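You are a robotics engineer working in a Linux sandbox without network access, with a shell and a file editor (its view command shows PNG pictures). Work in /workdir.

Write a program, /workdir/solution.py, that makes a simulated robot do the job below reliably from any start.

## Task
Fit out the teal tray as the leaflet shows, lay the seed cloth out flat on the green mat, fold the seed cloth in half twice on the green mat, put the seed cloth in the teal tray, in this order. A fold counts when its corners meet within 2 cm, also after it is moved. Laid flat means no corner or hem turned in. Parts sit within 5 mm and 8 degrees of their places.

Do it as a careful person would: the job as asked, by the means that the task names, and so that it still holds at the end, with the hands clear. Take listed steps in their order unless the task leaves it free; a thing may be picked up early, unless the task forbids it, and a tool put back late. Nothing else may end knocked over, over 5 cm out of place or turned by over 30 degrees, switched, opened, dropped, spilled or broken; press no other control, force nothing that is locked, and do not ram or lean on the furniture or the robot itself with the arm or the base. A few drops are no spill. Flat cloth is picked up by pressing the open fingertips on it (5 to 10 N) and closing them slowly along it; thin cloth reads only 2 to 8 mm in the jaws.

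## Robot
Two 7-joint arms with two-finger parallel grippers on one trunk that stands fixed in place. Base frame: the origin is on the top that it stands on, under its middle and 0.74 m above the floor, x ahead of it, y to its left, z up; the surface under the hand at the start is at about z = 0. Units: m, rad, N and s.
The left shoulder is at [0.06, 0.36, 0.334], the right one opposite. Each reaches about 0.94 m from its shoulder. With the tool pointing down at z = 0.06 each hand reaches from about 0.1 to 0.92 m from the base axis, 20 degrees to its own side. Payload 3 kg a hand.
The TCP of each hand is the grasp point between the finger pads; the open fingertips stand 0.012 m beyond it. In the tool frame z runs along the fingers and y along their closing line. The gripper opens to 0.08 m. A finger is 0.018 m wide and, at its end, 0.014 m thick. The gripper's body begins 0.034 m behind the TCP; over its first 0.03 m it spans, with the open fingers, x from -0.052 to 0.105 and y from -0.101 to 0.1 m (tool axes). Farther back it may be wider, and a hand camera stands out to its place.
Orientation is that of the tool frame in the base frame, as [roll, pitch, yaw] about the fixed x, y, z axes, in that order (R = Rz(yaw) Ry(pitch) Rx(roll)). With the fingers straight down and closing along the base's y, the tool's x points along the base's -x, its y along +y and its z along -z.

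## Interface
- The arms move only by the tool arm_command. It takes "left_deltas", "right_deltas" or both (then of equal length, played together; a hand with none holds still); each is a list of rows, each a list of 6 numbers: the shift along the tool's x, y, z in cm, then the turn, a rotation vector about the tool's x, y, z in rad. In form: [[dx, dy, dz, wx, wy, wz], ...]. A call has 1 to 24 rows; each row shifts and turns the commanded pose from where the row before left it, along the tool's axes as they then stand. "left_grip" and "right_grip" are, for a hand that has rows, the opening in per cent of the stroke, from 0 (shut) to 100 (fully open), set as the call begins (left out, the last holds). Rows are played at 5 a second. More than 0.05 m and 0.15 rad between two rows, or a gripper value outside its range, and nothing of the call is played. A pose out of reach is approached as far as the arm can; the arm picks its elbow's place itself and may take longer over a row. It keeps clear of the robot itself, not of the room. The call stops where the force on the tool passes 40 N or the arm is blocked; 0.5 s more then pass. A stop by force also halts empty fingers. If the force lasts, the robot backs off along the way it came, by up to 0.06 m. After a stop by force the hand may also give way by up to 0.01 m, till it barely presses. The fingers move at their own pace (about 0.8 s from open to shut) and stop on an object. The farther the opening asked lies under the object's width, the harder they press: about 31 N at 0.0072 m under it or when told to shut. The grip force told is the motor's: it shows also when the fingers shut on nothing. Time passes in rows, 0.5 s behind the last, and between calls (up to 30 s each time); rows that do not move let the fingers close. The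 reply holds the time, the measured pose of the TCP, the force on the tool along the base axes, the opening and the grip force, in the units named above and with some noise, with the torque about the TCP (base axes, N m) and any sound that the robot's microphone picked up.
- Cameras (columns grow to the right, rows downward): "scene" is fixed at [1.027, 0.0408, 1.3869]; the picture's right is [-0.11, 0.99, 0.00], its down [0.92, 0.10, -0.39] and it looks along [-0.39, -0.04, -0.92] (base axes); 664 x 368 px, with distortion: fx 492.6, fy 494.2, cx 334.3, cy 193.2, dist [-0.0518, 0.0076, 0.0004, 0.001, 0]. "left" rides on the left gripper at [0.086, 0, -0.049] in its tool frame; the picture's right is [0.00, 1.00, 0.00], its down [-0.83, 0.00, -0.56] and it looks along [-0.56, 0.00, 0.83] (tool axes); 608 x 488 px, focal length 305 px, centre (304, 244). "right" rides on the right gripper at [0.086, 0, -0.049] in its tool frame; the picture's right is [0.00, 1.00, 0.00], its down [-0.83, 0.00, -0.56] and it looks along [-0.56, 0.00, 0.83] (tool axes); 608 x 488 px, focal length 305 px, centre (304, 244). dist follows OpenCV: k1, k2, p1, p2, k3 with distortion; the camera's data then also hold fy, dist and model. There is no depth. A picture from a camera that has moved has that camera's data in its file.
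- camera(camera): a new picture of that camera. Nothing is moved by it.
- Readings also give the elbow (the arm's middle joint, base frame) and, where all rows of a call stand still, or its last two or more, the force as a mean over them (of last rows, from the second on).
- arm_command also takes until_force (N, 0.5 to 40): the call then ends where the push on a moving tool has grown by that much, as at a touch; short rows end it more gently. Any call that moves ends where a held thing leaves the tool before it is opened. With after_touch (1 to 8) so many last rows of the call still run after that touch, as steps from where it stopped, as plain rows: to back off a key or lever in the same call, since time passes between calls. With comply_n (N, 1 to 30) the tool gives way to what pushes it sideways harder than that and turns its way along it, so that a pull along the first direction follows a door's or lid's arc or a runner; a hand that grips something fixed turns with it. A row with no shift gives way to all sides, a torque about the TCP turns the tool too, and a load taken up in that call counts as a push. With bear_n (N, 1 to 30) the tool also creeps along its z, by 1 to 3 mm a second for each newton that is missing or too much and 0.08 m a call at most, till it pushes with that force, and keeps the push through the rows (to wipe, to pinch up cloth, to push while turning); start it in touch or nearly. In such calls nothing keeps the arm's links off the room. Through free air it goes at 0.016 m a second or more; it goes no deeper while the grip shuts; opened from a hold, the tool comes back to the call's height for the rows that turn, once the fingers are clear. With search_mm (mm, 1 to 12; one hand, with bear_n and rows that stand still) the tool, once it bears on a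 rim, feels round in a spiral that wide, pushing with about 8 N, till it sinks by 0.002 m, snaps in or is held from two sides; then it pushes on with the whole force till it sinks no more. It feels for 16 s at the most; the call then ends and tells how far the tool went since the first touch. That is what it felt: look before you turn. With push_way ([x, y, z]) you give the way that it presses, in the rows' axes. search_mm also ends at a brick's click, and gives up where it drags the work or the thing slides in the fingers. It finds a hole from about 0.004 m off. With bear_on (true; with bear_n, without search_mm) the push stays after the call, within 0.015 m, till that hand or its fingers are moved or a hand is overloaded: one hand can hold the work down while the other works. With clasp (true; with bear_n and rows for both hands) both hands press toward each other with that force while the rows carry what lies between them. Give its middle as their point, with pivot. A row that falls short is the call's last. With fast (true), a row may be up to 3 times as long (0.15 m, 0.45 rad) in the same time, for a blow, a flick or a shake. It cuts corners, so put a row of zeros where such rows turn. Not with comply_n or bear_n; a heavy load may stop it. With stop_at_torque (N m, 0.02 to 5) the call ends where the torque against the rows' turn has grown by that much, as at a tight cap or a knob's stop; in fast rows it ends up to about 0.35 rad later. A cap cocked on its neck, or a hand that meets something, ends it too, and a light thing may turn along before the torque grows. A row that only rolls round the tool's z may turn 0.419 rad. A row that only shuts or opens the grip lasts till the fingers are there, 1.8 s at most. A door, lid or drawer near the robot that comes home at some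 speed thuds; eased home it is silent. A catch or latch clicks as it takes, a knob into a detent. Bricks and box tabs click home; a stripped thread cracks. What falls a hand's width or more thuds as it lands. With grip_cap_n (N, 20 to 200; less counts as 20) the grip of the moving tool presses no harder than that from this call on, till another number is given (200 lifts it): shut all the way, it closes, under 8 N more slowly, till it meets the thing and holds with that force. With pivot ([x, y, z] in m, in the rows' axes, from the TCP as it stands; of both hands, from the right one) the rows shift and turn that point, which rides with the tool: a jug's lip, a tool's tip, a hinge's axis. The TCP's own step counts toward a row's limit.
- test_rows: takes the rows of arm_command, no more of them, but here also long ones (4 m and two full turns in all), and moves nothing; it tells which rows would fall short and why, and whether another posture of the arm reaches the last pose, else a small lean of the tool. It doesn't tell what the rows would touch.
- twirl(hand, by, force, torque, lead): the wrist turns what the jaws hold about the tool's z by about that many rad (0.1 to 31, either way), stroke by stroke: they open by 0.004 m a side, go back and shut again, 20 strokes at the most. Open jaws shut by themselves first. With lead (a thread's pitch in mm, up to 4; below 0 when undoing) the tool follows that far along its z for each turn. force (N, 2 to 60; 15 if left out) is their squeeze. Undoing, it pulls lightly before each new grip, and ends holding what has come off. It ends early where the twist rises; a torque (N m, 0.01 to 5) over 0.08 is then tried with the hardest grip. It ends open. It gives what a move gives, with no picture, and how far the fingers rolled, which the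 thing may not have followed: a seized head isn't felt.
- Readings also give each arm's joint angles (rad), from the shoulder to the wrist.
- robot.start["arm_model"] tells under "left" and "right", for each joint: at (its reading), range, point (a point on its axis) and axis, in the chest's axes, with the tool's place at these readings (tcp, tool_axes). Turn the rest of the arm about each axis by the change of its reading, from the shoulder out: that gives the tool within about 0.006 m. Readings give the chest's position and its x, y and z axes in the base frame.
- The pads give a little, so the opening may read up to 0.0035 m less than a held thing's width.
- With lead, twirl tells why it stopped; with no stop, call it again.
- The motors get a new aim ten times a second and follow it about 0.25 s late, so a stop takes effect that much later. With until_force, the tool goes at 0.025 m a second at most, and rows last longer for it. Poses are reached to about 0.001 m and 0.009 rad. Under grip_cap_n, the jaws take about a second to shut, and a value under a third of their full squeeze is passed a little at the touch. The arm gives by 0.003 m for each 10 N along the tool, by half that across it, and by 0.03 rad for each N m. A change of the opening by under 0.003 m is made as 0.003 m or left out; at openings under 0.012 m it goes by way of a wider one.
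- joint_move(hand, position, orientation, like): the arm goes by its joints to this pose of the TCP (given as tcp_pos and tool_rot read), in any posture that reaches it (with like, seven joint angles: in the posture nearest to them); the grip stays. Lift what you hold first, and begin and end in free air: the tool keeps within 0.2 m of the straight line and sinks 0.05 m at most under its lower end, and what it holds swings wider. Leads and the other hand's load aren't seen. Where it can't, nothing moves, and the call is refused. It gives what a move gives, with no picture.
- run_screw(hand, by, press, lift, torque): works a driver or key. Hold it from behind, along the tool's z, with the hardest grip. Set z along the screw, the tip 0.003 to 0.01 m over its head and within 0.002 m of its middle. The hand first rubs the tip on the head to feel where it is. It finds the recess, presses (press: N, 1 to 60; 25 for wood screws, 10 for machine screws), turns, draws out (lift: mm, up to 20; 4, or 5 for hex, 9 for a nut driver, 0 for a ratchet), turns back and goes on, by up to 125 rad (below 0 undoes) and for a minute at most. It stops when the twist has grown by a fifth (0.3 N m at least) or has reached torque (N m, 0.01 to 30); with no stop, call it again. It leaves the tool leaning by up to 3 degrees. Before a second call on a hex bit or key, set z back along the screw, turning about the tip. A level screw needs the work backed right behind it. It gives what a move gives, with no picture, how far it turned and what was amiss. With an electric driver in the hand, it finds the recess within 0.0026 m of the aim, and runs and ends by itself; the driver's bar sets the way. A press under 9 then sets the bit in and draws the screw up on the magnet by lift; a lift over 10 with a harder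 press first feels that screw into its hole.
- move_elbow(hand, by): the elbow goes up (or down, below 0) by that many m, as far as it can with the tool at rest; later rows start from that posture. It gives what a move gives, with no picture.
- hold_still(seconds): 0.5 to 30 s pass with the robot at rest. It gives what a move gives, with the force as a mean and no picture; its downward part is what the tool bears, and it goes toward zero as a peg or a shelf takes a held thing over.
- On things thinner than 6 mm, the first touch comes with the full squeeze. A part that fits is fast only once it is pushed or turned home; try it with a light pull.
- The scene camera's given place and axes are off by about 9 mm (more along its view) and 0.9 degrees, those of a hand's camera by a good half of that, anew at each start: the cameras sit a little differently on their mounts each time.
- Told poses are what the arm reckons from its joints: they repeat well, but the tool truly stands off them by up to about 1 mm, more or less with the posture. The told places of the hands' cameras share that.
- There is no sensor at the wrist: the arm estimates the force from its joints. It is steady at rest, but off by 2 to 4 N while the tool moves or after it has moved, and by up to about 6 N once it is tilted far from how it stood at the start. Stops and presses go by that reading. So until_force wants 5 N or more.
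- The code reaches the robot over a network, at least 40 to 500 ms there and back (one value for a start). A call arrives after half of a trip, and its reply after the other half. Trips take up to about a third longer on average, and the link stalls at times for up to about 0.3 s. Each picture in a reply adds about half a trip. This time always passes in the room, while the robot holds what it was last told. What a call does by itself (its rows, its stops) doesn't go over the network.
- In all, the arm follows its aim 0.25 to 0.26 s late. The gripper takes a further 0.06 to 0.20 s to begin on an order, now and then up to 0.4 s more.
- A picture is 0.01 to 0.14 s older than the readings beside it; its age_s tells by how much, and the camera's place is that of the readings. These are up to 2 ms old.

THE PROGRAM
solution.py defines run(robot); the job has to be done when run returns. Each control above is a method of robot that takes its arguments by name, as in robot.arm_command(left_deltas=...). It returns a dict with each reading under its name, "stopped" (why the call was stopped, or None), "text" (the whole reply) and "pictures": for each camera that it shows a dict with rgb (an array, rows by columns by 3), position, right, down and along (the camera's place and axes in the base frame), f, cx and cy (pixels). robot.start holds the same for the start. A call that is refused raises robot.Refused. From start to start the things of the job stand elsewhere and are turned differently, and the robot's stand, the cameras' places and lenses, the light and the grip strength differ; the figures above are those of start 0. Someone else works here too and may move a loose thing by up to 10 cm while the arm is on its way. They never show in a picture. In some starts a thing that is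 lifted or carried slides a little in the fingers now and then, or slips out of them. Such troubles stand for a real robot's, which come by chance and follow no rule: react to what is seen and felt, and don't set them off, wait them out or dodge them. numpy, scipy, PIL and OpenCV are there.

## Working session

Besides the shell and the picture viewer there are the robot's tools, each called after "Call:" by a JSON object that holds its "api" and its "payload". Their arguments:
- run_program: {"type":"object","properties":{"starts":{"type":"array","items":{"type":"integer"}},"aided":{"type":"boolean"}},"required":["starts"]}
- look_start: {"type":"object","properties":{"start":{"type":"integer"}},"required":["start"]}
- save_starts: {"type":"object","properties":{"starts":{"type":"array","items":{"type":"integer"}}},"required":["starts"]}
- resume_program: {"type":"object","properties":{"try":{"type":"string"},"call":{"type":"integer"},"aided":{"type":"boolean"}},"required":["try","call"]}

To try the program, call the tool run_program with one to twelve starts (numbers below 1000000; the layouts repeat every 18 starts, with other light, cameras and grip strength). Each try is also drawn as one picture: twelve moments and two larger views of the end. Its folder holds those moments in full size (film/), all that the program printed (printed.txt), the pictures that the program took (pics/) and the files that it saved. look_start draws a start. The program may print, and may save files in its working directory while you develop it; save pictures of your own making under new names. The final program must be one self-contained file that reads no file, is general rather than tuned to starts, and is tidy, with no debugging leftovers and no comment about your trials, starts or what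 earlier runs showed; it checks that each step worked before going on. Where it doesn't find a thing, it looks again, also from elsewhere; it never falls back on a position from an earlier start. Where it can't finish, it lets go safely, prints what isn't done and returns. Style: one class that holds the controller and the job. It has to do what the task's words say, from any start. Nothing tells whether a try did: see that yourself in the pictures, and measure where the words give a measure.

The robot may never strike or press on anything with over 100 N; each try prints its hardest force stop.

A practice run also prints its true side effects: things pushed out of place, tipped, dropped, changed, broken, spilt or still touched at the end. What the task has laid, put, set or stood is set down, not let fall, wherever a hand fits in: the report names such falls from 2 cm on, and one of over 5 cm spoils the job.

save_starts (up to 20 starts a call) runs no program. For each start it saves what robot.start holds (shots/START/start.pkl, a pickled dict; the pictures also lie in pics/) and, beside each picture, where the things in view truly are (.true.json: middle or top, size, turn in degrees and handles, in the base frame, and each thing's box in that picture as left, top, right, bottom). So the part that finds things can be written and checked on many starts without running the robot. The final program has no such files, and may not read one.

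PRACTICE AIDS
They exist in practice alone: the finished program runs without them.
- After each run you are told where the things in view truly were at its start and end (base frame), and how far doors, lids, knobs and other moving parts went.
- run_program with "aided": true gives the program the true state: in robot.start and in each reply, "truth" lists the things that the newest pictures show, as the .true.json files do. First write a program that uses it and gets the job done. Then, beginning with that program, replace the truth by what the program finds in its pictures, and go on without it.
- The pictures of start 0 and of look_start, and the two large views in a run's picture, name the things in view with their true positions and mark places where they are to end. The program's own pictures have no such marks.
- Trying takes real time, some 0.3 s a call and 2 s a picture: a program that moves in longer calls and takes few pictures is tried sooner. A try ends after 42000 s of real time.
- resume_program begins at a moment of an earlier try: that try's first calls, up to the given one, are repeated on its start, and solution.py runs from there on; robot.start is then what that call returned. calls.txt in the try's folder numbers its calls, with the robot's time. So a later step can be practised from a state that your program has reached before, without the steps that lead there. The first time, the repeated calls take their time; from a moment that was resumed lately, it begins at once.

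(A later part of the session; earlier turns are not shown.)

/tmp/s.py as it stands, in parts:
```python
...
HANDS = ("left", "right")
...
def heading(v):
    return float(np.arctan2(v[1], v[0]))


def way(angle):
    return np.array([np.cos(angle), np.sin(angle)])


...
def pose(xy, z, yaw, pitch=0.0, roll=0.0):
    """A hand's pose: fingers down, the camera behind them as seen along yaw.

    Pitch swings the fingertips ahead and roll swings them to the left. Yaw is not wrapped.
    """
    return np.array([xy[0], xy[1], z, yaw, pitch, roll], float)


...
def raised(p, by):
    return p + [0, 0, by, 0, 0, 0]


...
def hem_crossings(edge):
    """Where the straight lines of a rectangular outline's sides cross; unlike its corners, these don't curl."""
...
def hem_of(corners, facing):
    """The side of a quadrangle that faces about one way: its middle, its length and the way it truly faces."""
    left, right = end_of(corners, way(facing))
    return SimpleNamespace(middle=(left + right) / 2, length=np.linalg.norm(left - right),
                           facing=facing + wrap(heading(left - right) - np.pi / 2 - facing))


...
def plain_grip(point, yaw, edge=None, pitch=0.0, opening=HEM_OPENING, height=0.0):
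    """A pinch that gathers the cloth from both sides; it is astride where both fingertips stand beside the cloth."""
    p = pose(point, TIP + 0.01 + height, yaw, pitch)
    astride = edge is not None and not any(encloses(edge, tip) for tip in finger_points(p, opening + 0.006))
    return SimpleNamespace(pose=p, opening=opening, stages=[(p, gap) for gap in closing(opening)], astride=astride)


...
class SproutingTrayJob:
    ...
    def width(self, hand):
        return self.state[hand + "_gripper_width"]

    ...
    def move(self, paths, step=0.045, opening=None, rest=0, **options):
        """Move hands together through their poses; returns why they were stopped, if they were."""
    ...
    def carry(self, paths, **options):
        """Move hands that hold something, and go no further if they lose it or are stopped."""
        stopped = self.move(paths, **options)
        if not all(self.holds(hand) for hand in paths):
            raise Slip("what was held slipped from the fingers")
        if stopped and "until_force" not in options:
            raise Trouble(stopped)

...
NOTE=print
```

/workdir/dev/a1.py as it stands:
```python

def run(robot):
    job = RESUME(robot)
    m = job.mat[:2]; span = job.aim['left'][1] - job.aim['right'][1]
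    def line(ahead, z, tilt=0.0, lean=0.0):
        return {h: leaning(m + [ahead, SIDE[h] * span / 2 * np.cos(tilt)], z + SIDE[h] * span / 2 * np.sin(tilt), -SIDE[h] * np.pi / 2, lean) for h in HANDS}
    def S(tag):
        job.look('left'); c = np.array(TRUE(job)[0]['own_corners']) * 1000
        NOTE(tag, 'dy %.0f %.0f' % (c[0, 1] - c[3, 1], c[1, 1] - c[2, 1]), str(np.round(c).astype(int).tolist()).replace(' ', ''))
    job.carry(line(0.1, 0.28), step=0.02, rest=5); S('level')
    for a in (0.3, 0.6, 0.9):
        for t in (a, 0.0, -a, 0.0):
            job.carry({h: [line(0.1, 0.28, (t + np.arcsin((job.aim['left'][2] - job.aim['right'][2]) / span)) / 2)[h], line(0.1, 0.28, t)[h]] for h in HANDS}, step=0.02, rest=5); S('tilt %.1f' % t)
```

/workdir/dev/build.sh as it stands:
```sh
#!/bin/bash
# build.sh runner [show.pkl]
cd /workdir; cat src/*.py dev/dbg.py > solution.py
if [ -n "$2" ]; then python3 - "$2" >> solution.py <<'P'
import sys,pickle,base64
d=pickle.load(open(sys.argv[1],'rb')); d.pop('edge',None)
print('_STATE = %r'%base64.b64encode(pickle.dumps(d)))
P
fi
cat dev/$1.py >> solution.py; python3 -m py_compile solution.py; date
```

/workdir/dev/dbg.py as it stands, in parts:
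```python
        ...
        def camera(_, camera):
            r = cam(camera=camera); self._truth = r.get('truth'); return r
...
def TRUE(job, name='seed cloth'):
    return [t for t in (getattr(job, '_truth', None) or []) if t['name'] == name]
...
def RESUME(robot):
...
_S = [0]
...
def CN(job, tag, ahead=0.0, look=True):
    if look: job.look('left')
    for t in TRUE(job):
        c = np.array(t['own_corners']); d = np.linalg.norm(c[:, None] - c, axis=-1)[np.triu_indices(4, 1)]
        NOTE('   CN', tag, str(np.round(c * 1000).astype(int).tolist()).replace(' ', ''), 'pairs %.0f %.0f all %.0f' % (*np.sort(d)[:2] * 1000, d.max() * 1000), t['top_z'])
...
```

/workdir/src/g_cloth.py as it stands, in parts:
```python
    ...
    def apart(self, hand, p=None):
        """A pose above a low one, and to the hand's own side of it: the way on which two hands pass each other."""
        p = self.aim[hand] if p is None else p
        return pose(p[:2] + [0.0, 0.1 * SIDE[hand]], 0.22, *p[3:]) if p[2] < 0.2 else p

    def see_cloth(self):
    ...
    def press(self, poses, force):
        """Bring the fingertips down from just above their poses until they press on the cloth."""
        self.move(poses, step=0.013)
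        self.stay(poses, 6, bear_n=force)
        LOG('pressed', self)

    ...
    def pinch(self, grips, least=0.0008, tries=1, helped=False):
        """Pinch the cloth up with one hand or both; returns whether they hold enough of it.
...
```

Call:
{"api": "run_program", "payload": {"starts": [0,1,2,3,4,5,6,7,8,11,13,14], "aided": true}}

```text
start 0: the program ran to its end; ended at 440 s after 278 calls; force stops 0; side effects: none; picture: runs/077_start0/film.png
truly, at the start (base frame, m): teal tray middle [0.513, 0.325, 0.016], turned 94.0 degrees; bamboo lath middle [0.463, -0.451, 0.012], turned 130.0 degrees; bamboo lath middle [0.539, -0.345, 0.022], turned 89.0 degrees; bamboo lath middle [0.54, -0.291, 0.022], turned 89.0 degrees; bamboo lath middle [0.484, -0.207, 0.01], turned -92.0 degrees; seed cloth middle [0.461, -0.041, 0.025], its own corners [[0.562, -0.03, 0.008], [0.491, -0.025, 0.001], [0.372, -0.034, 0.001], [0.482, -0.079, 0.03]], 14% lying open; green mat top [0.51, 0.005, 0.0], turned 90.0 degrees; teal tray top [0.519, 0.325, 0.016], turned 94.0 degrees; parts board middle [0.51, -0.318, 0.014], turned 89.0 degrees; leaflet middle [0.202, 0.034, 0.133], turned 77.0 degrees
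truly, at the end (base frame, m): teal tray middle [0.513, 0.325, 0.016], turned 94.0 degrees; bamboo lath middle [0.463, -0.451, 0.012], turned 130.0 degrees; bamboo lath middle [0.539, -0.345, 0.022], turned 89.0 degrees; bamboo lath middle [0.54, -0.291, 0.022], turned 89.0 degrees; bamboo lath middle [0.484, -0.207, 0.01], turned -92.0 degrees; white seed label middle [0.371, -0.285, 0.049], turned 89.0 degrees; seed cloth middle [0.516, 0.326, 0.013], its own corners [[0.575, 0.238, 0.006], [0.589, 0.249, 0.009], [0.59, 0.249, 0.011], [0.584, 0.25, 0.012]], 24% lying open; green mat top [0.51, 0.005, 0.0], turned 90.0 degrees; teal tray top [0.519, 0.325, 0.016], turned 94.0 degrees; parts board middle [0.51, -0.318, 0.014], turned 89.0 degrees; leaflet middle [0.202, 0.034, 0.133], turned 77.0 degrees
Stopped, because the cloth was not found. Not done: lay the cloth flat; fold the cloth twice; put the cloth in the tray.

start 1: the program ran to its end; ended at 651 s after 342 calls; force stops 0; side effects: none; picture: runs/077_start1/film.png
truly, at the start (base frame, m): teal tray middle [0.537, 0.33, 0.016], turned 84.0 degrees; bamboo lath middle [0.475, -0.436, 0.006], turned -90.0 degrees; bamboo lath middle [0.56, -0.337, 0.022], turned 90.0 degrees; bamboo lath middle [0.56, -0.283, 0.022], turned 90.0 degrees; bamboo lath middle [0.457, -0.2, 0.01], turned 90.0 degrees; white seed label middle [0.391, -0.28, 0.049], turned 90.0 degrees; seed cloth middle [0.449, -0.056, 0.022], its own corners [[0.538, -0.081, 0.011], [0.474, -0.035, 0.001], [0.375, -0.03, 0.001], [0.477, -0.103, 0.001]], 15% lying open; green mat top [0.51, 0.005, 0.0], turned 90.0 degrees; teal tray top [0.544, 0.33, 0.016], turned 84.0 degrees; parts board middle [0.53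, -0.31, 0.014], turned 90.0 degrees
truly, at the end (base frame, m): teal tray middle [0.537, 0.33, 0.016], turned 84.0 degrees; bamboo lath middle [0.475, -0.436, 0.006], turned -90.0 degrees; bamboo lath middle [0.56, -0.337, 0.022], turned 90.0 degrees; bamboo lath middle [0.56, -0.283, 0.022], turned 90.0 degrees; bamboo lath middle [0.457, -0.2, 0.01], turned 90.0 degrees; white seed label middle [0.391, -0.28, 0.049], turned 90.0 degrees; seed cloth middle [0.539, 0.335, 0.01], its own corners [[0.613, 0.258, 0.008], [0.588, 0.243, 0.012], [0.59, 0.243, 0.022], [0.586, 0.244, 0.01]], 26% lying open; green mat top [0.51, 0.005, 0.0], turned 90.0 degrees; teal tray top [0.544, 0.33, 0.016], turned 84.0 degrees; parts board middle [0.53, -0.31, 0.014], turned 90.0 degrees; leaflet middle [0.187, -0.035, 0.133], turned 99.0 degrees
Stopped, because the cloth was not found. Not done: lay the cloth flat; fold the cloth twice; put the cloth in the tray.

start 2: the program ran to its end; ended at 756 s after 391 calls; force stops 0; side effects: none; picture: runs/077_start2/film.png
truly, at the start (base frame, m): teal tray middle [0.536, 0.38, 0.016], turned 88.0 degrees; bamboo lath middle [0.459, -0.391, 0.006], turned -82.0 degrees; bamboo lath middle [0.56, -0.287, 0.022], turned 90.0 degrees; bamboo lath middle [0.56, -0.233, 0.022], turned 90.0 degrees; bamboo lath middle [0.537, -0.169, 0.022], turned -90.0 degrees; white seed label middle [0.391, -0.23, 0.049], turned 90.0 degrees; seed cloth middle [0.506, 0.066, 0.024], its own corners [[0.611, 0.073, 0.005], [0.519, 0.092, 0.001], [0.425, 0.088, 0.001], [0.503, 0.024, 0.001]], 16% lying open; green mat top [0.51, 0.055, 0.0], turned 90.0 degrees; teal tray top [0.542, 0.38, 0.016], turned 88.0 degrees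; parts board middle [0.53, -0.26, 0.014], turned 90.0 degrees
truly, at the end (base frame, m): teal tray middle [0.536, 0.38, 0.016], turned 88.0 degrees; bamboo lath middle [0.459, -0.391, 0.006], turned -82.0 degrees; bamboo lath middle [0.56, -0.287, 0.022], turned 90.0 degrees; bamboo lath middle [0.56, -0.233, 0.022], turned 90.0 degrees; bamboo lath middle [0.537, -0.172, 0.022], turned -90.0 degrees; white seed label middle [0.391, -0.23, 0.049], turned 90.0 degrees; seed cloth middle [0.531, 0.386, 0.01], its own corners [[0.58, 0.296, 0.016], [0.579, 0.296, 0.006], [0.597, 0.301, 0.008], [0.587, 0.294, 0.013]], 26% lying open; green mat top [0.51, 0.055, 0.0], turned 90.0 degrees; teal tray top [0.542, 0.38, 0.016], turned 88.0 degrees; parts board middle [0.53, -0.26, 0.014], turned 90.0 degrees
Stopped, because the cloth does not lie within the tray. Not done: put the cloth in the tray.

start 3: the program ran to its end; ended at 603 s after 360 calls; force stops 0; side effects: none; picture: runs/077_start3/film.png
truly, at the start (base frame, m): teal tray middle [0.552, 0.326, 0.016], turned 78.0 degrees; bamboo lath middle [0.406, -0.376, 0.018], turned 65.0 degrees; bamboo lath middle [0.549, -0.34, 0.022], turned 79.0 degrees; bamboo lath middle [0.559, -0.287, 0.022], turned 79.0 degrees; bamboo lath middle [0.586, -0.208, 0.015], turned -88.0 degrees; white seed label middle [0.393, -0.252, 0.049], turned 79.0 degrees; seed cloth middle [0.453, -0.013, 0.026], its own corners [[0.55, 0.013, 0.021], [0.487, 0.009, 0.001], [0.355, -0.012, 0.001], [0.481, -0.047, 0.016]], 15% lying open; green mat top [0.51, 0.005, 0.0], turned 90.0 degrees; teal tray top [0.559, 0.324, 0.016], turned 78.0 degrees; parts board middle [0.524, -0.308, 0.014],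 turned 79.0 degrees
truly, at the end (base frame, m): teal tray middle [0.552, 0.326, 0.016], turned 78.0 degrees; bamboo lath middle [0.406, -0.376, 0.018], turned 65.0 degrees; bamboo lath middle [0.549, -0.34, 0.022], turned 79.0 degrees; bamboo lath middle [0.559, -0.287, 0.022], turned 79.0 degrees; bamboo lath middle [0.586, -0.208, 0.015], turned -88.0 degrees; white seed label middle [0.393, -0.252, 0.049], turned 79.0 degrees; seed cloth middle [0.55, 0.334, 0.012], its own corners [[0.583, 0.231, 0.005], [0.586, 0.237, 0.015], [0.611, 0.248, 0.005], [0.599, 0.25, 0.01]], 25% lying open; green mat top [0.51, 0.005, 0.0], turned 90.0 degrees; teal tray top [0.559, 0.324, 0.016], turned 78.0 degrees; parts board middle [0.524, -0.308, 0.014], turned 79.0 degrees; leaflet middle [0.197, 0.028, 0.133], turned 91.0 degrees
Stopped, because no part of the cloth can be reached. Not done: lay the cloth flat; fold the cloth twice; put the cloth in the tray.

start 4: the program ran to its end; ended at 562 s after 285 calls; force stops 0; side effects: none; picture: runs/077_start4/film.png
truly, at the start (base frame, m): teal tray middle [0.522, 0.372, 0.016], turned 94.0 degrees; bamboo lath middle [0.356, -0.233, 0.006], turned 4.0 degrees; bamboo lath middle [0.56, -0.287, 0.022], turned 90.0 degrees; bamboo lath middle [0.56, -0.233, 0.022], turned 90.0 degrees; bamboo lath middle [0.577, -0.146, 0.012], turned 175.0 degrees; white seed label middle [0.391, -0.23, 0.049], turned 90.0 degrees; seed cloth middle [0.447, 0.104, 0.026], its own corners [[0.55, 0.122, 0.013], [0.466, 0.117, 0.001], [0.357, 0.12, 0.001], [0.464, 0.063, 0.04]], 15% lying open; green mat top [0.51, 0.055, 0.0], turned 90.0 degrees; teal tray top [0.528, 0.372, 0.016], turned 94.0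 degrees; parts board middle [0.53, -0.26, 0.014], turned 90.0 degrees
truly, at the end (base frame, m): teal tray middle [0.522, 0.372, 0.016], turned 94.0 degrees; bamboo lath middle [0.356, -0.233, 0.006], turned 4.0 degrees; bamboo lath middle [0.56, -0.287, 0.022], turned 90.0 degrees; bamboo lath middle [0.56, -0.233, 0.022], turned 90.0 degrees; bamboo lath middle [0.577, -0.146, 0.012], turned -89.0 degrees; white seed label middle [0.391, -0.23, 0.049], turned 90.0 degrees; seed cloth middle [0.52, 0.381, 0.01], its own corners [[0.595, 0.305, 0.006], [0.579, 0.298, 0.005], [0.585, 0.299, 0.009], [0.589, 0.299, 0.007]], 26% lying open; green mat top [0.51, 0.055, 0.0], turned 90.0 degrees; teal tray top [0.528, 0.372, 0.016], turned 94.0 degrees; parts board middle [0.53, -0.26, 0.014], turned 90.0 degrees; leaflet middle [0.176, 0.078, 0.133], turned 85.0 degrees
Stopped, because the cloth was not found. Not done: lay the cloth flat; fold the cloth twice; put the cloth in the tray.

start 5: the program ran to its end; ended at 743 s after 457 calls; force stops 0; side effects: none; picture: runs/077_start5/film.png
truly, at the start (base frame, m): teal tray middle [0.509, 0.225, 0.016], turned 83.0 degrees; bamboo lath middle [0.424, -0.535, 0.011], turned 61.0 degrees; bamboo lath middle [0.519, -0.441, 0.022], turned 84.0 degrees; bamboo lath middle [0.525, -0.387, 0.022], turned 84.0 degrees; bamboo lath middle [0.422, -0.312, 0.019], turned -98.0 degrees; white seed label middle [0.357, -0.366, 0.049], turned 84.0 degrees; seed cloth middle [0.474, -0.092, 0.021], its own corners [[0.575, -0.084, 0.012], [0.502, -0.07, 0.001], [0.387, -0.08, 0.001], [0.489, -0.13, 0.001]], 17% lying open; green mat top [0.51, -0.095, 0.0], turned 90.0 degrees; teal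 tray top [0.515, 0.224, 0.016], turned 83.0 degrees; parts board middle [0.492, -0.411, 0.014], turned 84.0 degrees
truly, at the end (base frame, m): teal tray middle [0.509, 0.225, 0.016], turned 83.0 degrees; bamboo lath middle [0.424, -0.535, 0.011], turned 61.0 degrees; bamboo lath middle [0.519, -0.441, 0.022], turned 84.0 degrees; bamboo lath middle [0.525, -0.387, 0.022], turned 84.0 degrees; bamboo lath middle [0.422, -0.312, 0.019], turned -98.0 degrees; white seed label middle [0.357, -0.366, 0.049], turned 84.0 degrees; seed cloth middle [0.508, 0.228, 0.01], its own corners [[0.556, 0.139, 0.017], [0.551, 0.132, 0.005], [0.572, 0.139, 0.008], [0.574, 0.145, 0.01]], 26% lying open; green mat top [0.51, -0.095, 0.0], turned 90.0 degrees; teal tray top [0.515, 0.224, 0.016], turned 83.0 degrees; parts board middle [0.492, -0.411, 0.014], turned 84.0 degrees; leaflet middle [0.183, -0.076, 0.133], turned 94.0 degrees

start 6: the program ran to its end; ended at 653 s after 407 calls; force stops 0; side effects: none; picture: runs/077_start6/film.png
truly, at the start (base frame, m): teal tray middle [0.542, 0.334, 0.016], turned 89.0 degrees; bamboo lath middle [0.52, -0.45, 0.011], turned 40.0 degrees; bamboo lath middle [0.563, -0.325, 0.022], turned 94.0 degrees; bamboo lath middle [0.559, -0.271, 0.022], turned 94.0 degrees; bamboo lath middle [0.582, -0.175, 0.011], turned 85.0 degrees; white seed label middle [0.391, -0.279, 0.049], turned 94.0 degrees; seed cloth middle [0.52, 0.046, 0.025], its own corners [[0.619, 0.007, 0.027], [0.556, 0.053, 0.001], [0.426, 0.064, 0.001], [0.55, 0.011, 0.037]], 15% lying open; teal tray top [0.549, 0.334, 0.016], turned 89.0 degrees; parts board middle [0.531, -0.3, 0.014], turned 94.0 degrees
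truly, at the end (base frame, m): teal tray middle [0.542, 0.334, 0.016], turned 89.0 degrees; bamboo lath middle [0.52, -0.45, 0.011], turned 40.0 degrees; bamboo lath middle [0.563, -0.325, 0.022], turned 94.0 degrees; bamboo lath middle [0.559, -0.271, 0.022], turned 94.0 degrees; bamboo lath middle [0.59, -0.178, 0.01], turned 90.0 degrees; white seed label middle [0.391, -0.279, 0.049], turned 94.0 degrees; seed cloth middle [0.548, 0.339, 0.009], its own corners [[0.613, 0.26, 0.016], [0.608, 0.261, 0.016], [0.609, 0.254, 0.005], [0.61, 0.258, 0.015]], 26% lying open; green mat top [0.51, 0.005, 0.0], turned 90.0 degrees; teal tray top [0.549, 0.334, 0.016], turned 89.0 degrees; parts board middle [0.531, -0.3, 0.014], turned 94.0 degrees; leaflet middle [0.166, -0.018, 0.133], turned 88.0 degrees
Stopped, because no part of the cloth can be reached. Not done: lay the cloth flat; fold the cloth twice; put the cloth in the tray.

start 7: the program ran to its end; ended at 283 s after 173 calls; force stops 0; side effects: seed cloth on the floor; picture: runs/077_start7/film.png
truly, at the start (base frame, m): teal tray middle [0.508, 0.233, 0.016], turned 88.0 degrees; bamboo lath middle [0.456, -0.515, 0.018], turned 108.0 degrees; bamboo lath middle [0.548, -0.435, 0.022], turned 89.0 degrees; bamboo lath middle [0.549, -0.381, 0.022], turned 89.0 degrees; bamboo lath middle [0.512, -0.314, 0.022], turned 94.0 degrees; white seed label middle [0.381, -0.374, 0.049], turned 89.0 degrees; seed cloth middle [0.515, -0.073, 0.024], its own corners [[0.618, -0.055, 0.026], [0.548, -0.05, 0.001], [0.447, -0.044, 0.001], [0.551, -0.106, 0.001]], 15% lying open; green mat top [0.51, -0.095, 0.0], turned 90.0 degrees; teal tray top [0.515, 0.232, 0.016], turned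 88.0 degrees; parts board middle [0.519, -0.408, 0.014], turned 89.0 degrees; leaflet middle [0.195, -0.077, 0.133], turned 90.0 degrees
truly, at the end (base frame, m): teal tray middle [0.508, 0.233, 0.016], turned 88.0 degrees; bamboo lath middle [0.456, -0.515, 0.018], turned 108.0 degrees; bamboo lath middle [0.548, -0.435, 0.022], turned 89.0 degrees; bamboo lath middle [0.549, -0.381, 0.022], turned 89.0 degrees; bamboo lath middle [0.512, -0.314, 0.022], turned 94.0 degrees; white seed label middle [0.381, -0.374, 0.049], turned 89.0 degrees; green mat top [0.51, -0.095, 0.0], turned 90.0 degrees; teal tray top [0.515, 0.232, 0.016], turned 88.0 degrees; parts board middle [0.519, -0.408, 0.014], turned 89.0 degrees; leaflet middle [0.195, -0.077, 0.133], turned 90.0 degrees
Stopped, because the cloth was not found. Not done: fold the cloth twice; put the cloth in the tray.

start 8: the program ran to its end; ended at 501 s after 299 calls; force stops 0; side effects: none; picture: runs/077_start8/film.png
truly, at the start (base frame, m): teal tray middle [0.53, 0.331, 0.016], turned 84.0 degrees; bamboo lath middle [0.58, -0.466, 0.016], turned 148.0 degrees; bamboo lath middle [0.547, -0.345, 0.022], turned 94.0 degrees; bamboo lath middle [0.543, -0.291, 0.022], turned 94.0 degrees; bamboo lath middle [0.599, -0.211, 0.016], turned 101.0 degrees; white seed label middle [0.374, -0.3, 0.049], turned 94.0 degrees; seed cloth middle [0.433, 0.049, 0.026], its own corners [[0.541, 0.042, 0.011], [0.457, 0.052, 0.002], [0.346, 0.091, 0.001], [0.447, 0.005, 0.024]], 15% lying open; green mat top [0.51, 0.005, 0.0], turned 90.0 degrees; teal tray top [0.537, 0.33, 0.016], turned 84.0 degrees; parts board middle [0.515, -0.32, 0.014], turned 94.0 degrees; leaflet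 middle [0.196, -0.021, 0.133], turned 81.0 degrees
truly, at the end (base frame, m): teal tray middle [0.53, 0.331, 0.016], turned 84.0 degrees; bamboo lath middle [0.58, -0.466, 0.016], turned 148.0 degrees; bamboo lath middle [0.547, -0.345, 0.022], turned 94.0 degrees; bamboo lath middle [0.543, -0.291, 0.022], turned 94.0 degrees; bamboo lath middle [0.597, -0.205, 0.011], turned 95.0 degrees; white seed label middle [0.374, -0.3, 0.049], turned 94.0 degrees; seed cloth middle [0.534, 0.33, 0.012], its own corners [[0.588, 0.239, 0.005], [0.583, 0.244, 0.011], [0.595, 0.243, 0.007], [0.593, 0.241, 0.006]], 24% lying open; green mat top [0.51, 0.005, 0.0], turned 90.0 degrees; teal tray top [0.537, 0.33, 0.016], turned 84.0 degrees; parts board middle [0.515, -0.32, 0.014], turned 94.0 degrees; leaflet middle [0.196, -0.021, 0.133], turned 81.0 degrees
Stopped, because the cloth was not found. Not done: lay the cloth flat; fold the cloth twice; put the cloth in the tray.

start 11: the program ran to its end; ended at 531 s after 298 calls; force stops 0; side effects: none; picture: runs/077_start11/film.png
truly, at the start (base frame, m): teal tray middle [0.529, 0.371, 0.016], turned 83.0 degrees; bamboo lath middle [0.586, -0.407, 0.006], turned -100.0 degrees; bamboo lath middle [0.56, -0.287, 0.022], turned 90.0 degrees; bamboo lath middle [0.56, -0.233, 0.022], turned 90.0 degrees; bamboo lath middle [0.56, -0.179, 0.022], turned 90.0 degrees; white seed label middle [0.391, -0.23, 0.049], turned 90.0 degrees; seed cloth middle [0.515, 0.068, 0.025], its own corners [[0.613, 0.069, 0.009], [0.547, 0.085, 0.001], [0.436, 0.126, 0.001], [0.526, 0.015, 0.001]], 16% lying open; green mat top [0.51, 0.055, 0.0], turned 90.0 degrees; teal tray top [0.536, 0.371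, 0.016], turned 83.0 degrees; parts board middle [0.53, -0.26, 0.014], turned 90.0 degrees
truly, at the end (base frame, m): teal tray middle [0.529, 0.371, 0.016], turned 83.0 degrees; bamboo lath middle [0.586, -0.407, 0.006], turned -100.0 degrees; bamboo lath middle [0.56, -0.287, 0.022], turned 90.0 degrees; bamboo lath middle [0.56, -0.233, 0.022], turned 90.0 degrees; bamboo lath middle [0.56, -0.179, 0.022], turned 90.0 degrees; white seed label middle [0.391, -0.23, 0.049], turned 90.0 degrees; seed cloth middle [0.529, 0.382, 0.009], its own corners [[0.593, 0.3, 0.015], [0.596, 0.299, 0.012], [0.594, 0.296, 0.01], [0.588, 0.295, 0.005]], 25% lying open; green mat top [0.51, 0.055, 0.0], turned 90.0 degrees; teal tray top [0.536, 0.371, 0.016], turned 83.0 degrees; parts board middle [0.53, -0.26, 0.014], turned 90.0 degrees; leaflet middle [0.196, 0.027, 0.133], turned 100.0 degrees
Stopped, because the cloth was not found. Not done: lay the cloth flat; fold the cloth twice; put the cloth in the tray.

start 13: the program ran to its end; ended at 505 s after 315 calls; force stops 0; side effects: none; picture: runs/077_start13/film.png
truly, at the start (base frame, m): teal tray middle [0.535, 0.322, 0.016], turned 94.0 degrees; bamboo lath middle [0.502, -0.472, 0.01], turned -58.0 degrees; bamboo lath middle [0.55, -0.338, 0.022], turned 80.0 degrees; bamboo lath middle [0.56, -0.284, 0.022], turned 80.0 degrees; bamboo lath middle [0.569, -0.231, 0.022], turned 80.0 degrees; white seed label middle [0.394, -0.251, 0.049], turned 80.0 degrees; seed cloth middle [0.49, -0.059, 0.021], its own corners [[0.587, -0.042, 0.018], [0.52, -0.035, 0.001], [0.401, -0.048, 0.001], [0.523, -0.089, 0.001]], 16% lying open; green mat top [0.51, 0.005, 0.0], turned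 90.0 degrees; teal tray top [0.542, 0.322, 0.016], turned 94.0 degrees; parts board middle [0.525, -0.306, 0.014], turned 80.0 degrees; leaflet middle [0.202, 0.021, 0.133], turned 93.0 degrees
truly, at the end (base frame, m): teal tray middle [0.535, 0.322, 0.016], turned 94.0 degrees; bamboo lath middle [0.502, -0.473, 0.01], turned -58.0 degrees; bamboo lath middle [0.55, -0.338, 0.022], turned 80.0 degrees; bamboo lath middle [0.559, -0.285, 0.022], turned 80.0 degrees; bamboo lath middle [0.568, -0.232, 0.022], turned 80.0 degrees; white seed label middle [0.393, -0.253, 0.049], turned 80.0 degrees; seed cloth middle [0.54, 0.331, 0.008], its own corners [[0.626, 0.269, 0.014], [0.614, 0.266, 0.015], [0.62, 0.259, 0.005], [0.62, 0.26, 0.007]], 26% lying open; green mat top [0.51, 0.005, 0.0], turned 90.0 degrees; teal tray top [0.542, 0.322, 0.016], turned 94.0 degrees; parts board middle [0.525, -0.307, 0.014], turned 80.0 degrees; leaflet middle [0.202, 0.021, 0.133], turned 93.0 degrees
Stopped, because the cloth was not found. Not done: lay the cloth flat; fold the cloth twice; put the cloth in the tray.

start 14: the program ran to its end; ended at 521 s after 311 calls; force stops 0; side effects: none; picture: runs/077_start14/film.png
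truly, at the start (base frame, m): teal tray middle [0.507, 0.321, 0.016], turned 87.0 degrees; bamboo lath middle [0.511, -0.497, 0.011], turned 165.0 degrees; bamboo lath middle [0.546, -0.349, 0.022], turned 88.0 degrees; bamboo lath middle [0.548, -0.295, 0.022], turned 88.0 degrees; bamboo lath middle [0.549, -0.241, 0.022], turned 88.0 degrees; seed cloth middle [0.446, 0.018, 0.025], its own corners [[0.547, 0.01, 0.008], [0.459, 0.01, 0.001], [0.386, 0.028, 0.001], [0.476, -0.001, 0.039]], 16% lying open; green mat top [0.51, 0.005, 0.0], turned 90.0 degrees; teal tray top [0.514, 0.321, 0.016], turned 87.0 degrees; parts board middle [0.517, -0.321, 0.014], turned 88.0 degrees; leaflet middle [0.194, -0.019, 0.133], turned 93.0 degrees
truly, at the end (base frame, m): teal tray middle [0.507, 0.321, 0.016], turned 87.0 degrees; bamboo lath middle [0.511, -0.497, 0.011], turned 165.0 degrees; bamboo lath middle [0.546, -0.349, 0.022], turned 88.0 degrees; bamboo lath middle [0.548, -0.295, 0.022], turned 88.0 degrees; bamboo lath middle [0.549, -0.241, 0.022], turned 88.0 degrees; white seed label middle [0.379, -0.286, 0.049], turned 88.0 degrees; seed cloth middle [0.51, 0.323, 0.012], its own corners [[0.561, 0.229, 0.006], [0.564, 0.232, 0.011], [0.579, 0.242, 0.005], [0.565, 0.242, 0.011]], 26% lying open; green mat top [0.51, 0.005, 0.0], turned 90.0 degrees; teal tray top [0.514, 0.321, 0.016], turned 87.0 degrees; parts board middle [0.517, -0.321, 0.014], turned 88.0 degrees; leaflet middle [0.194, -0.019, 0.133], turned 93.0 degrees
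Stopped, because the cloth was not found. Not done: lay the cloth flat; fold the cloth twice; put the cloth in the tray.
```

```bash
cd /workdir; cat > dev/st.py <<'E'
import sys,glob,re,json,numpy as np
n=sys.argv[1]
for d in sorted(glob.glob('runs/%s_*'%n),key=lambda s:int(s.split('start')[1])):
    out=[]
    for l in open(d+'/log.txt'):
        m=re.match(r'   CN (\w+) (\S+) pairs (\d+) (\d+) all (\d+)',l)
        if m:
            t=m[1]; a=int(m[5])
            if t in('FOLDED','END','MISSED'): out.append('%s %s'%(t[0], m[3]+'/'+m[4] if a>100 else '%s/%s/[%d]'%(m[3],m[4],a)))
        elif l.startswith('   skew'): out.append('| skew'+l[7:].rstrip())
        elif l.startswith('show') and 'area' in l and not re.search('FLAT|fold|take|end|BAD',l): out.append(('s' if 'sweep' in l else '')+re.search(r'area \d?(\S+)',l)[1][1:])
        elif re.search('TROUBLE|FORCE|AGAIN|NOT THERE',l): out.append(l.strip()[:60])
        elif ' slip ' in l: out.append('SLIP')
        elif ' SHORT ' in l: out.append('short')
    print(d.split('_')[1][5:]+':',*out)
E
python3 dev/st.py 077; tail -12 runs/077_start7/log.txt | cut -c1-200
```

```text
0: 12 28 45 s96 s97 | skew 9.6 F 3/6 F 2/3/[24] E 2/5/[20] AGAIN
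1: 12 30 36 36 s95 s97 s98 s99 99 | skew 3.1 F 9/12 F 7/11/[31] E 3/10/[31] AGAIN
2: 14 35 64 s95 | skew 3.7 F 3/11 short short TROUBLE stopped in row 21 (left hand): the arm was blocked ( TROUBLE (1st) stopped in row 21 (left hand): the arm was blo AGAIN short 17 short 33 34 63 68 s91 s92 s92 | skew 5.5 F 3/7 F 4/10/[20] E 8/10/[19] TROUBLE the cloth does not lie within the tray
3: 12 24 27 28 49 71 s82 81 s97 | skew -5.1 F 4/7 F 7/11/[27] E 12/14/[33] AGAIN
4: 12 27 short short 56 65 s97 | skew 1.3 F 3/6 F 2/10/[14] E 4/9/[17] AGAIN
5: 15 37 51 73 72 | skew -3.1 F 2/8 F 2/8/[22] E 4/10/[13] AGAIN 49 42 46 46 65 77 | skew 4.7 F 3/6 F 3/9/[22] E 7/15/[27]
6: 12 29 76 short s84 s85 s85 s85 s85 86 76 80 s00 s99 s99 | skew 0.8 F 1/7 F 2/3/[12] E 4/4/[13] AGAIN
7: 12 21 32 78 | skew 3.9 F 4/8 short short TROUBLE the cloth was not found TROUBLE (1st) the cloth was not found AGAIN
8: 11 28 42 79 s00 s96 | skew -1.5 F 2/6 F 2/6/[20] E 3/5/[14] AGAIN
11: 13 28 70 86 79 | skew 3.3 F 2/6 F 3/4/[11] short E 4/4/[12] AGAIN
13: 13 40 35 57 70 s91 s93 | skew 13.0 F 6/20 F 5/7/[18] E 2/12/[15] AGAIN
14: 14 34 59 s91 s95 s96 96 | skew -6.5 F 4/5 F 8/8/[25] E 8/10/[24] AGAIN
 243.2 lifted    l [471 -96  46] F[-1 -1 -1] w3.1 g34 | r [591 -97  28] F[ 0  1 -1] w4.7 g8 |  rt574
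   CN pinched [[618,-213,3],[620,-201,5],[614,26,4],[614,25,1]] pairs 3 12 all 239 0.05
   CN turned [[632,-173,32],[608,-173,49],[646,-171,33],[640,-169,27]] pairs 9 10 all 41 0.192
 256.1 SHORT left [ 0.478 -0.036  0.028 -1.571  0.2    0.45 ] off 208 [ 0.13  0.89  0.45  1.66 -1.03  0.33 -0.34] [0.3459, 0.288, 0.474]  || left hand out of reach, approached as far as the arm can: r
 256.1 SHORT right [ 0.495 -0.156  0.028  1.571  0.2   -0.45 ] off 191 [ 0.42  0.68 -0.01  1.99  0.87  0.04 -2.07] [0.3009, -0.254, 0.5279]  || left hand out of reach, approached as far as the arm can
 256.1 laid      l [681 -36  72] F[-1  0  1] w3.5 g34 | r [ 684 -156   60] F[ 2  3 -1] w4.7 g8 |  rt633
   CN laid [[736,-185,-58],[730,-189,-43],[749,-188,-52],[746,-184,-60]] pairs 9 10 all 24 0.078
   unwind left [-0.43  0.11  1.12  1.94 -0.15  1.2  -0.82] [ 0.57  0.04  0.09  1.94 -0.05  1.18 -0.89] [-0.  0.  1. -2. -1.  4.]
TROUBLE the cloth was not found
TROUBLE (1st) the cloth was not found
AGAIN
   tray [515.1 232.5] -2.1 ([0.515, 0.232, 0.016], 88.0)
```

```bash
cd /workdir && grep -h SHORT runs/077_start7/log.txt | head -1 | cut -c140-600; grep -h -B3 SHORT runs/077_start2/log.txt | head -5 | cut -c1-420;  grep -h SHORT runs/077_start{4,6,11}/log.txt | cut -c1-330; for s in 0 1 3 5 14 8; do echo == $s; grep -E "CN (pinched|FOLDED|END|near)" runs/077_start$s/log.txt | awk '$8<330 && !($2=="pinched" && $8>300)' | head -5 | cut -c7-100; done
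```

```text
| left hand out of reach, approached as far as the arm can: row 7 (row 7: the arm would meet the other arm; short by 0.004 m and 0.0 rad) left joints allow a turn about the tool's z of: [3.316, -2.967] right joints allow a turn about the tool's z of: [0.0, -3.142]
 262.2 lifted    l [471  55  45] F[0 0 1] w3.4 g33 | r [590  54  26] F[-3  0 -2] w4.5 g21 |  rt581
   CN pinched [[615,-63,8],[618,157,2],[617,163,1],[615,-69,1]] pairs 6 9 all 232 0.049
   CN turned [[593,-10,43],[652,-21,47],[619,-10,26],[618,-19,32]] pairs 11 29 all 60 0.19
 279.8 SHORT left [ 0.478  0.115  0.028 -1.571  0.2    0.45 ] off 7 [ 1.    0.64 -0.53  2.56 -0.45 -0.52 -0.55] [0.2279, 0.1769, 0.546] stopped in row 21 (left hand): the arm was blocked (forearm on something outside); the commanded pose is now the measured one || left joints allow a turn about the tool's z of: [3.316, -2.094] right joints allow a turn about the tool's z of: [1.92, -4.189] the left forearm leant on s
 279.8 SHORT right [ 0.495 -0.005  0.028  1.571  0.2   -0.45 ] off 6 [ 0.87  0.65 -0.06  2.33  0.45 -0.31 -1.25] [0.2299, -0.1691, 0.5368] stopped in row 21 (left hand): the arm was blocked (forearm on something outside); the commanded pose is now the measured one || left joints allow a turn about the tool's z of: [3.316, -2.094] right joints allow a turn about the tool's z of: [1.92, -4.189] the left forearm leant o
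 112.2 SHORT right [ 0.405 -0.063  0.018  1.599 -0.    -0.   ] off 10 [ 0.52  0.42  0.14  2.5  -0.26  0.22 -0.69] [0.2311, -0.2479, 0.5891]  || left joints allow a turn about the tool's z of: [3.491, -4.014] right joints allow a turn about the tool's z of: [3.84, -3.491]
 113.9 SHORT right [ 0.408 -0.062  0.158  1.599  0.005 -0.011] off 11 [ 0.4   0.07  0.31  2.55 -0.04  0.53 -0.86] [0.142, -0.298, 0.6439]  || left joints allow a turn about the tool's z of: [2.443, -3.316] right joints allow a turn about the tool's z of: [2.967, -2.793]
 133.1 SHORT left [ 0.405  0.123  0.018 -1.609 -0.     0.   ] off 8 [ 0.32  0.39  0.18  2.59 -0.48  0.17 -0.65] [0.241, 0.284, 0.595]  || left joints allow a turn about the tool's z of: [3.491, -3.84] right joints allow a turn about the tool's z of: [3.84, -3.491]
 374.9 SHORT left [ 0.477  0.114  0.013 -0.739  0.     0.   ] off 1 [ 0.45  0.5   0.06  2.4  -0.13  0.25 -0.11] [0.2579, 0.258, 0.573] stopped in row 1 (left hand): the held thing left the tool; the commanded pose is now the measured one || left joints allow a turn about the tool's z of: [4.189, -3.142] stopped in row 1 (left ha
== 0
FOLDED [[613,-148,6],[613,-153,3],[615,164,1],[614,167,2]] pairs 3 6 all 320 0.009
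pinched [[619,-100,5],[614,-115,1],[617,126,1],[615,128,2]] pairs 3 16 all 243 0.051
FOLDED [[603,-85,3],[624,-74,5],[624,-76,7],[623,-77,8]] pairs 2 3 all 24 0.017
near [[552,2,3],[573,-9,4],[572,-10,6],[570,-8,8]] pairs 2 3 all 24 0.079
END [[575,238,6],[589,250,12],[590,249,14],[585,250,15]] pairs 2 5 all 20 0.05
== 1
FOLDED [[615,-153,1],[615,163,1],[614,167,9],[612,-142,3]] pairs 9 12 all 320 0.013
pinched [[609,-130,1],[614,124,1],[614,127,8],[607,-118,3]] pairs 8 12 all 257 0.049
FOLDED [[639,-64,3],[618,-84,2],[619,-86,13],[616,-77,3]] pairs 7 11 all 31 0.017
near [[580,-12,2],[551,-5,2],[550,-8,10],[555,0,2]] pairs 6 9 all 31 0.076
END [[613,258,8],[588,243,12],[590,243,22],[586,244,10]] pairs 3 10 all 31 0.032
== 3
FOLDED [[613,-154,7],[614,-150,1],[614,162,1],[616,159,3]] pairs 4 7 all 316 0.011
pinched [[615,-115,7],[614,-114,1],[605,140,1],[610,129,3]] pairs 6 12 all 255 0.047
FOLDED [[614,-80,1],[616,-79,8],[636,-65,1],[624,-71,6]] pairs 7 11 all 27 0.018
near [[544,-11,1],[547,-12,7],[570,-20,1],[558,-11,4]] pairs 7 11 all 28 0.082
END [[583,231,5],[586,237,15],[611,248,5],[598,250,10]] pairs 12 14 all 33 0.039
== 5
FOLDED [[615,66,1],[616,66,3],[614,-251,14],[611,-245,10]] pairs 2 8 all 317 0.014
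pinched [[617,27,1],[623,10,2],[614,-216,14],[610,-210,9]] pairs 9 18 all 243 0.055
FOLDED [[621,-179,8],[605,-188,13],[618,-175,1],[617,-174,3]] pairs 2 8 all 22 0.019
near [[561,-125,8],[544,-121,13],[560,-120,1],[561,-119,3]] pairs 2 8 all 20 0.071
END [[587,149,15],[577,146,16],[583,146,5],[584,150,6]] pairs 4 10 all 13 0.021
== 14
FOLDED [[613,-153,2],[615,-148,1],[613,168,1],[614,164,2]] pairs 4 5 all 321 0.009
pinched [[614,-119,2],[615,-117,1],[608,139,1],[609,129,3]] pairs 2 10 all 258 0.049
FOLDED [[613,-85,2],[618,-86,8],[635,-73,1],[623,-80,7]] pairs 8 8 all 25 0.018
near [[539,-18,1],[543,-22,7],[563,-27,1],[551,-20,6]] pairs 8 8 all 26 0.077
END [[561,229,6],[563,233,13],[581,242,5],[568,241,11]] pairs 8 10 all 24 0.043
== 8
FOLDED [[614,-150,2],[615,159,3],[614,165,1],[613,-152,1]] pairs 2 6 all 317 0.01
pinched [[612,-115,2],[619,106,3],[613,126,1],[611,-117,1]] pairs 2 21 all 243 0.052
FOLDED [[616,-75,1],[605,-83,8],[623,-76,4],[622,-74,3]] pairs 2 6 all 20 0.02
near [[554,-7,1],[545,-3,7],[559,-13,4],[559,-11,3]] pairs 2 7 all 17 0.076
END [[588,239,5],[582,244,11],[595,243,7],[593,241,6]] pairs 3 5 all 14 0.045
```

```bash
cd /workdir && f=""; for s in 0 1 3 5 14 8; do n=$(grep "^show.*take" runs/077_start$s/log.txt | head -1 | awk '{printf "%02d",$2}'); f="$f runs/077_start$s/show_$n.png"; done; python3 - $f <<'E'
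import sys,cv2,numpy as np
ims=[cv2.resize(cv2.imread(f)[150:370,130:350],None,fx=1.6,fy=1.6,interpolation=cv2.INTER_CUBIC) for f in sys.argv[1:]]
cv2.imwrite('v/a.png',np.vstack([np.hstack(ims[:3]),np.hstack(ims[3:])]))
E
```

```text
(no output)
```

View /workdir/v/a.png

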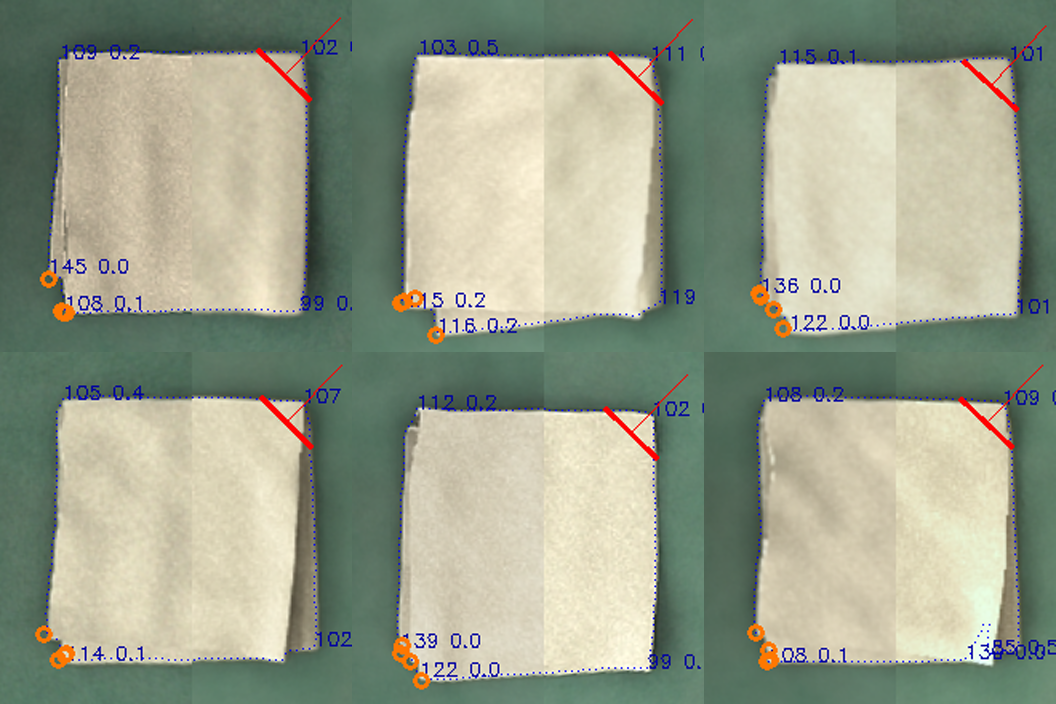

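```bash
cd /workdir && cat > dev/t_g.py <<'E'
import sys,glob,re,json,numpy as np
for n in sys.argv[1:]:
  for d in sorted(glob.glob('runs/%s_*'%n),key=lambda s:int(s.split('start')[1])):
    half=None; P=None
    for l in open(d+'/log.txt'):
        m=re.match(r'   CN (\w+) (\S+) pairs (\d+) (\d+) all (\d+)',l)
        q=re.search(r'(pressed|lifted) +l \[([^\]]*)\].* w(\S+) g\S+ \| r \[([^\]]*)\] F\[([^\]]*)\] w(\S+)',l)
        if q and q[1]=='pressed': pr=[np.array(q[k].split(),float) for k in (2,4)]
        if q and q[1]=='lifted': lf=[np.array(q[k].split(),float) for k in (2,4)]; w=q[6]
        if not m: continue
        c=np.array(json.loads(m[2]),float); a=int(m[5])
        if m[1] in('FOLDED','MISSED','HALF') and a>280: half=c
        if m[1]=='pinched' and a<290 and half is not None: P=c; PR=pr; LF=lf; W=w
        if m[1]=='FOLDED' and a<100 and P is not None:
            L=np.where(half[:,1]>half[:,1].mean())[0]; R=np.where(half[:,1]<half[:,1].mean())[0]
            lay=[(l_,r) for l_ in L for r in R if (l_-r)%2]
            lay.sort(key=lambda p:half[list(p),2].sum())
            s='%s %3s z%d w%s yl%+d'%(n,d.split('start')[1],PR[1][2],W,PR[0][1]-PR[1][1])
            for nm,(l_,r) in zip('BT',lay):
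                s+=' | %s mid%+5.1f in L%3d R%3d  endx L%3d R%3d'%(nm,(half[l_,1]+half[r,1])/2-PR[1][1],half[l_,1]-P[l_,1],P[r,1]-half[r,1],c[l_,0]-620,c[r,0]-620)
            print(s,a); P=None
E
python3 dev/t_g.py 077; grep -n "pressed" -A2 runs/077_start3/log.txt | tail -12 | cut -c1-120
```

```text
077   0 z17 w5.2 yl-1 | B mid -0.5 in L 38 R 38  endx L  4 R  4 | T mid +3.5 in L 39 R 48  endx L  3 R-17 24
077   1 z18 w9.9 yl-1 | B mid +0.0 in L 39 R 23  endx L -2 R 19 | T mid +7.5 in L 40 R 24  endx L -1 R -4 31
077   2 z17 w3.9 yl-1 | B mid -0.5 in L 39 R 27  endx L  5 R 15 | T mid +4.0 in L 40 R 34  endx L  3 R -3 20
077   3 z17 w3.9 yl+0 | B mid +0.0 in L 22 R 36  endx L 16 R -4 | T mid -3.5 in L 30 R 39  endx L  4 R -6 27
077   4 z17 w3.8 yl-2 | B mid +0.0 in L 37 R 23  endx L  8 R 11 | T mid +4.0 in L 37 R 30  endx L  7 R -2 14
077   5 z18 w4.4 yl-1 | B mid +4.5 in L 39 R 35  endx L  1 R -3 | T mid +1.5 in L 56 R 35  endx L-15 R -2 22
077   5 z18 w3.6 yl+1 | B mid +1.0 in L 35 R 31  endx L 15 R 15 | T mid +0.0 in L 35 R 32  endx L  1 R -1 22
077   6 z17 w6.1 yl+0 | B mid +1.5 in L 36 R 33  endx L  0 R -1 | T mid +3.0 in L 37 R 33  endx L  0 R -3 12
077   8 z16 w4.6 yl-1 | B mid +0.5 in L 39 R 35  endx L  3 R  2 | T mid -1.5 in L 53 R 35  endx L-15 R -4 20
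077  11 z17 w6.3 yl-1 | B mid -1.0 in L 37 R 35  endx L  6 R  4 | T mid +1.5 in L 37 R 35  endx L  5 R  1 11
077  13 z17 w5.1 yl+3 | B mid +2.5 in L 26 R 29  endx L 17 R  2 | T mid -3.0 in L 32 R 35  endx L  5 R  1 18
077  14 z17 w4.0 yl-1 | B mid +4.0 in L 29 R 31  endx L 15 R -2 | T mid -0.5 in L 35 R 34  endx L  3 R -7 25
--
132: 528.2 pressed   l [573 295  35] F[0 1 1] w43.9 g0 | r [ 461 -374  300] F[ 0 -1  1] w80.1 g0 |  rt1074
133- 534.3 pinch     l [572 295  21] F[-1  0  2] w0.0 g22 | r [ 461 -374  300] F[ 0 -2  0] w80.1 g0 |  rt1081
134- 535.3 lifted    l [572 295  34] F[ 3  1 -2] w0.0 g22 | r [ 461 -374  300] F[ 0 -2  0] w80.1 g0 |  rt1083
--
136: 558.9 pressed   l [553 300  28] F[1 1 1] w43.9 g0 | r [ 461 -373  300] F[-1 -2  1] w80.1 g0 |  rt1096
137- 566.1 pinch     l [553 300  20] F[-1  1  8] w0.0 g21 | r [ 461 -373  300] F[-1 -2  1] w80.1 g0 |  rt1118
138- 567.1 lifted    l [551 299  31] F[ 1  1 -2] w0.0 g21 | r [ 461 -373  300] F[-1 -1  1] w80.1 g0 |  rt1120
--
140: 588.9 pressed   l [534 303  34] F[1 1 1] w43.9 g0 | r [ 462 -373  300] F[ 0 -3  2] w80.1 g0 |  rt1133
141- 594.9 pinch     l [533 303  22] F[2 1 2] w0.0 g22 | r [ 462 -373  300] F[ 0 -3  2] w80.1 g0 |  rt1138
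142- 595.9 lifted    l [533 303  38] F[2 1 0] w0.0 g22 | r [ 462 -373  300] F[ 0 -3  2] w80.1 g0 |  rt1139
```

```bash
cd /workdir; cat > dev/callof.py <<'E'
import sys,re
# call number of the look after fold 1, and the show file after it
for d in sys.argv[1:]:
    L=open('runs/'+d+'/log.txt').read().split('\n'); i=next(k for k,l in enumerate(L) if 'CN FOLDED' in l)
    t=float(next(l for l in L[i:] if ' pressed ' in l).split()[0]); sh=next(l for l in L[i:] if l.startswith('show')).split()[1]
    c=[l.split() for l in open('runs/'+d+'/calls.txt') if 'camera' in l and float(l.split()[1])<t]
    print(d,c[-1][0],'show',sh)
E
python3 dev/callof.py 077_start{0,1,3,8,14}
cat > dev/g2.py <<'E'

def CROP(job, tag, c):
    _S[0] += 1
    r = job.robot.camera(camera=c); job._truth = r.get('truth') or job._truth
    im = cv2.resize(np.ascontiguousarray(np.array(r['pictures'][c]['rgb'])[::-1, ::-1, ::-1][10:254, 132:476]), (688, 488))
    cv2.putText(im, '%d %s' % (_S[0], tag), (3, 470), 0, 1.0, (0, 0, 255), 2)
    cv2.imwrite('snap_%02d.png' % _S[0], im)
    c = np.array(TRUE(job)[0]['own_corners']) * 1000
    NOTE('   in', tag, np.round((job._c0[:, 1] - c[:, 1]) * np.sign(job._c0[:, 1] - job._c0[:, 1].mean())), 'w%.1f' % (1000 * job.width('right')))
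def trial(job, H=0.045, LP=0.42, OPEN=0.07, FORCE=8, INSET=0.025, RP=0.32):
    edge = job.see_cloth(); job._c0 = np.array(TRUE(job)[0]['own_corners']) * 1000; NOTE(job._c0.tolist())
    spine, hems = (hem_of(hem_crossings(edge), facing).middle for facing in (np.pi, 0.0))
    line = heading(hems - spine)
    left = plain_grip(spine + 0.011 * way(line), line, pitch=0.3)
    right = plain_grip(hems - INSET * way(line), line + np.pi, pitch=RP, opening=OPEN, height=0.002)
    job.pinch({"left": left})
    job.carry({"left": pose(left.pose, H, line, LP)}, step=0.015, rest=1)
    job.move({'right': [job.apart('right', right.pose), raised(right.pose, 0.12), raised(right.pose, 0.025)]}, opening=OPEN, rest=1); CROP(job, 'above', 'right')
    job.press({'right': right.pose}, FORCE); CROP(job, 'pressed', 'right')
    for k, (p, gap) in enumerate(right.stages[1:]):
        job.move({'right': pose(p, job.aim['right'][2], *p[3:])}, rest=1, bear_n=FORCE, opening=gap)
        if k % 2 or gap < 0.008: CROP(job, 'gap', 'right')
    job.move({'right': raised(job.aim['right'], 0.015)}, opening=0.0, rest=1); CROP(job, 'lifted', 'right')
    job.move({h: raised(job.aim[h], 0.13) for h in HANDS}, step=0.015, rest=3); CROP(job, 'up', 'right'); CN(job, 'up', 0, False)
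E
cat > dev/mk.sh <<'E'
#!/bin/bash
# mk.sh state.pkl 'statement'
cd /workdir; (cat dev/g2.py; printf '\ndef run(robot):\n    job = RESUME(robot)\n    try:\n        %s\n    except Trouble as e:\n        NOTE("TROUBLE", e)\n' "$2") > dev/a1.py; dev/build.sh a1 $1
E
```

```text
077_start0 126 show 8
077_start1 187 show 12
077_start3 206 show 12
077_start8 147 show 9
077_start14 159 show 10
```

```bash
cd /workdir; dev/mk.sh runs/077_start14/show_10.pkl 'trial(job)'
```

```text
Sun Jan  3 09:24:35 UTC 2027
```

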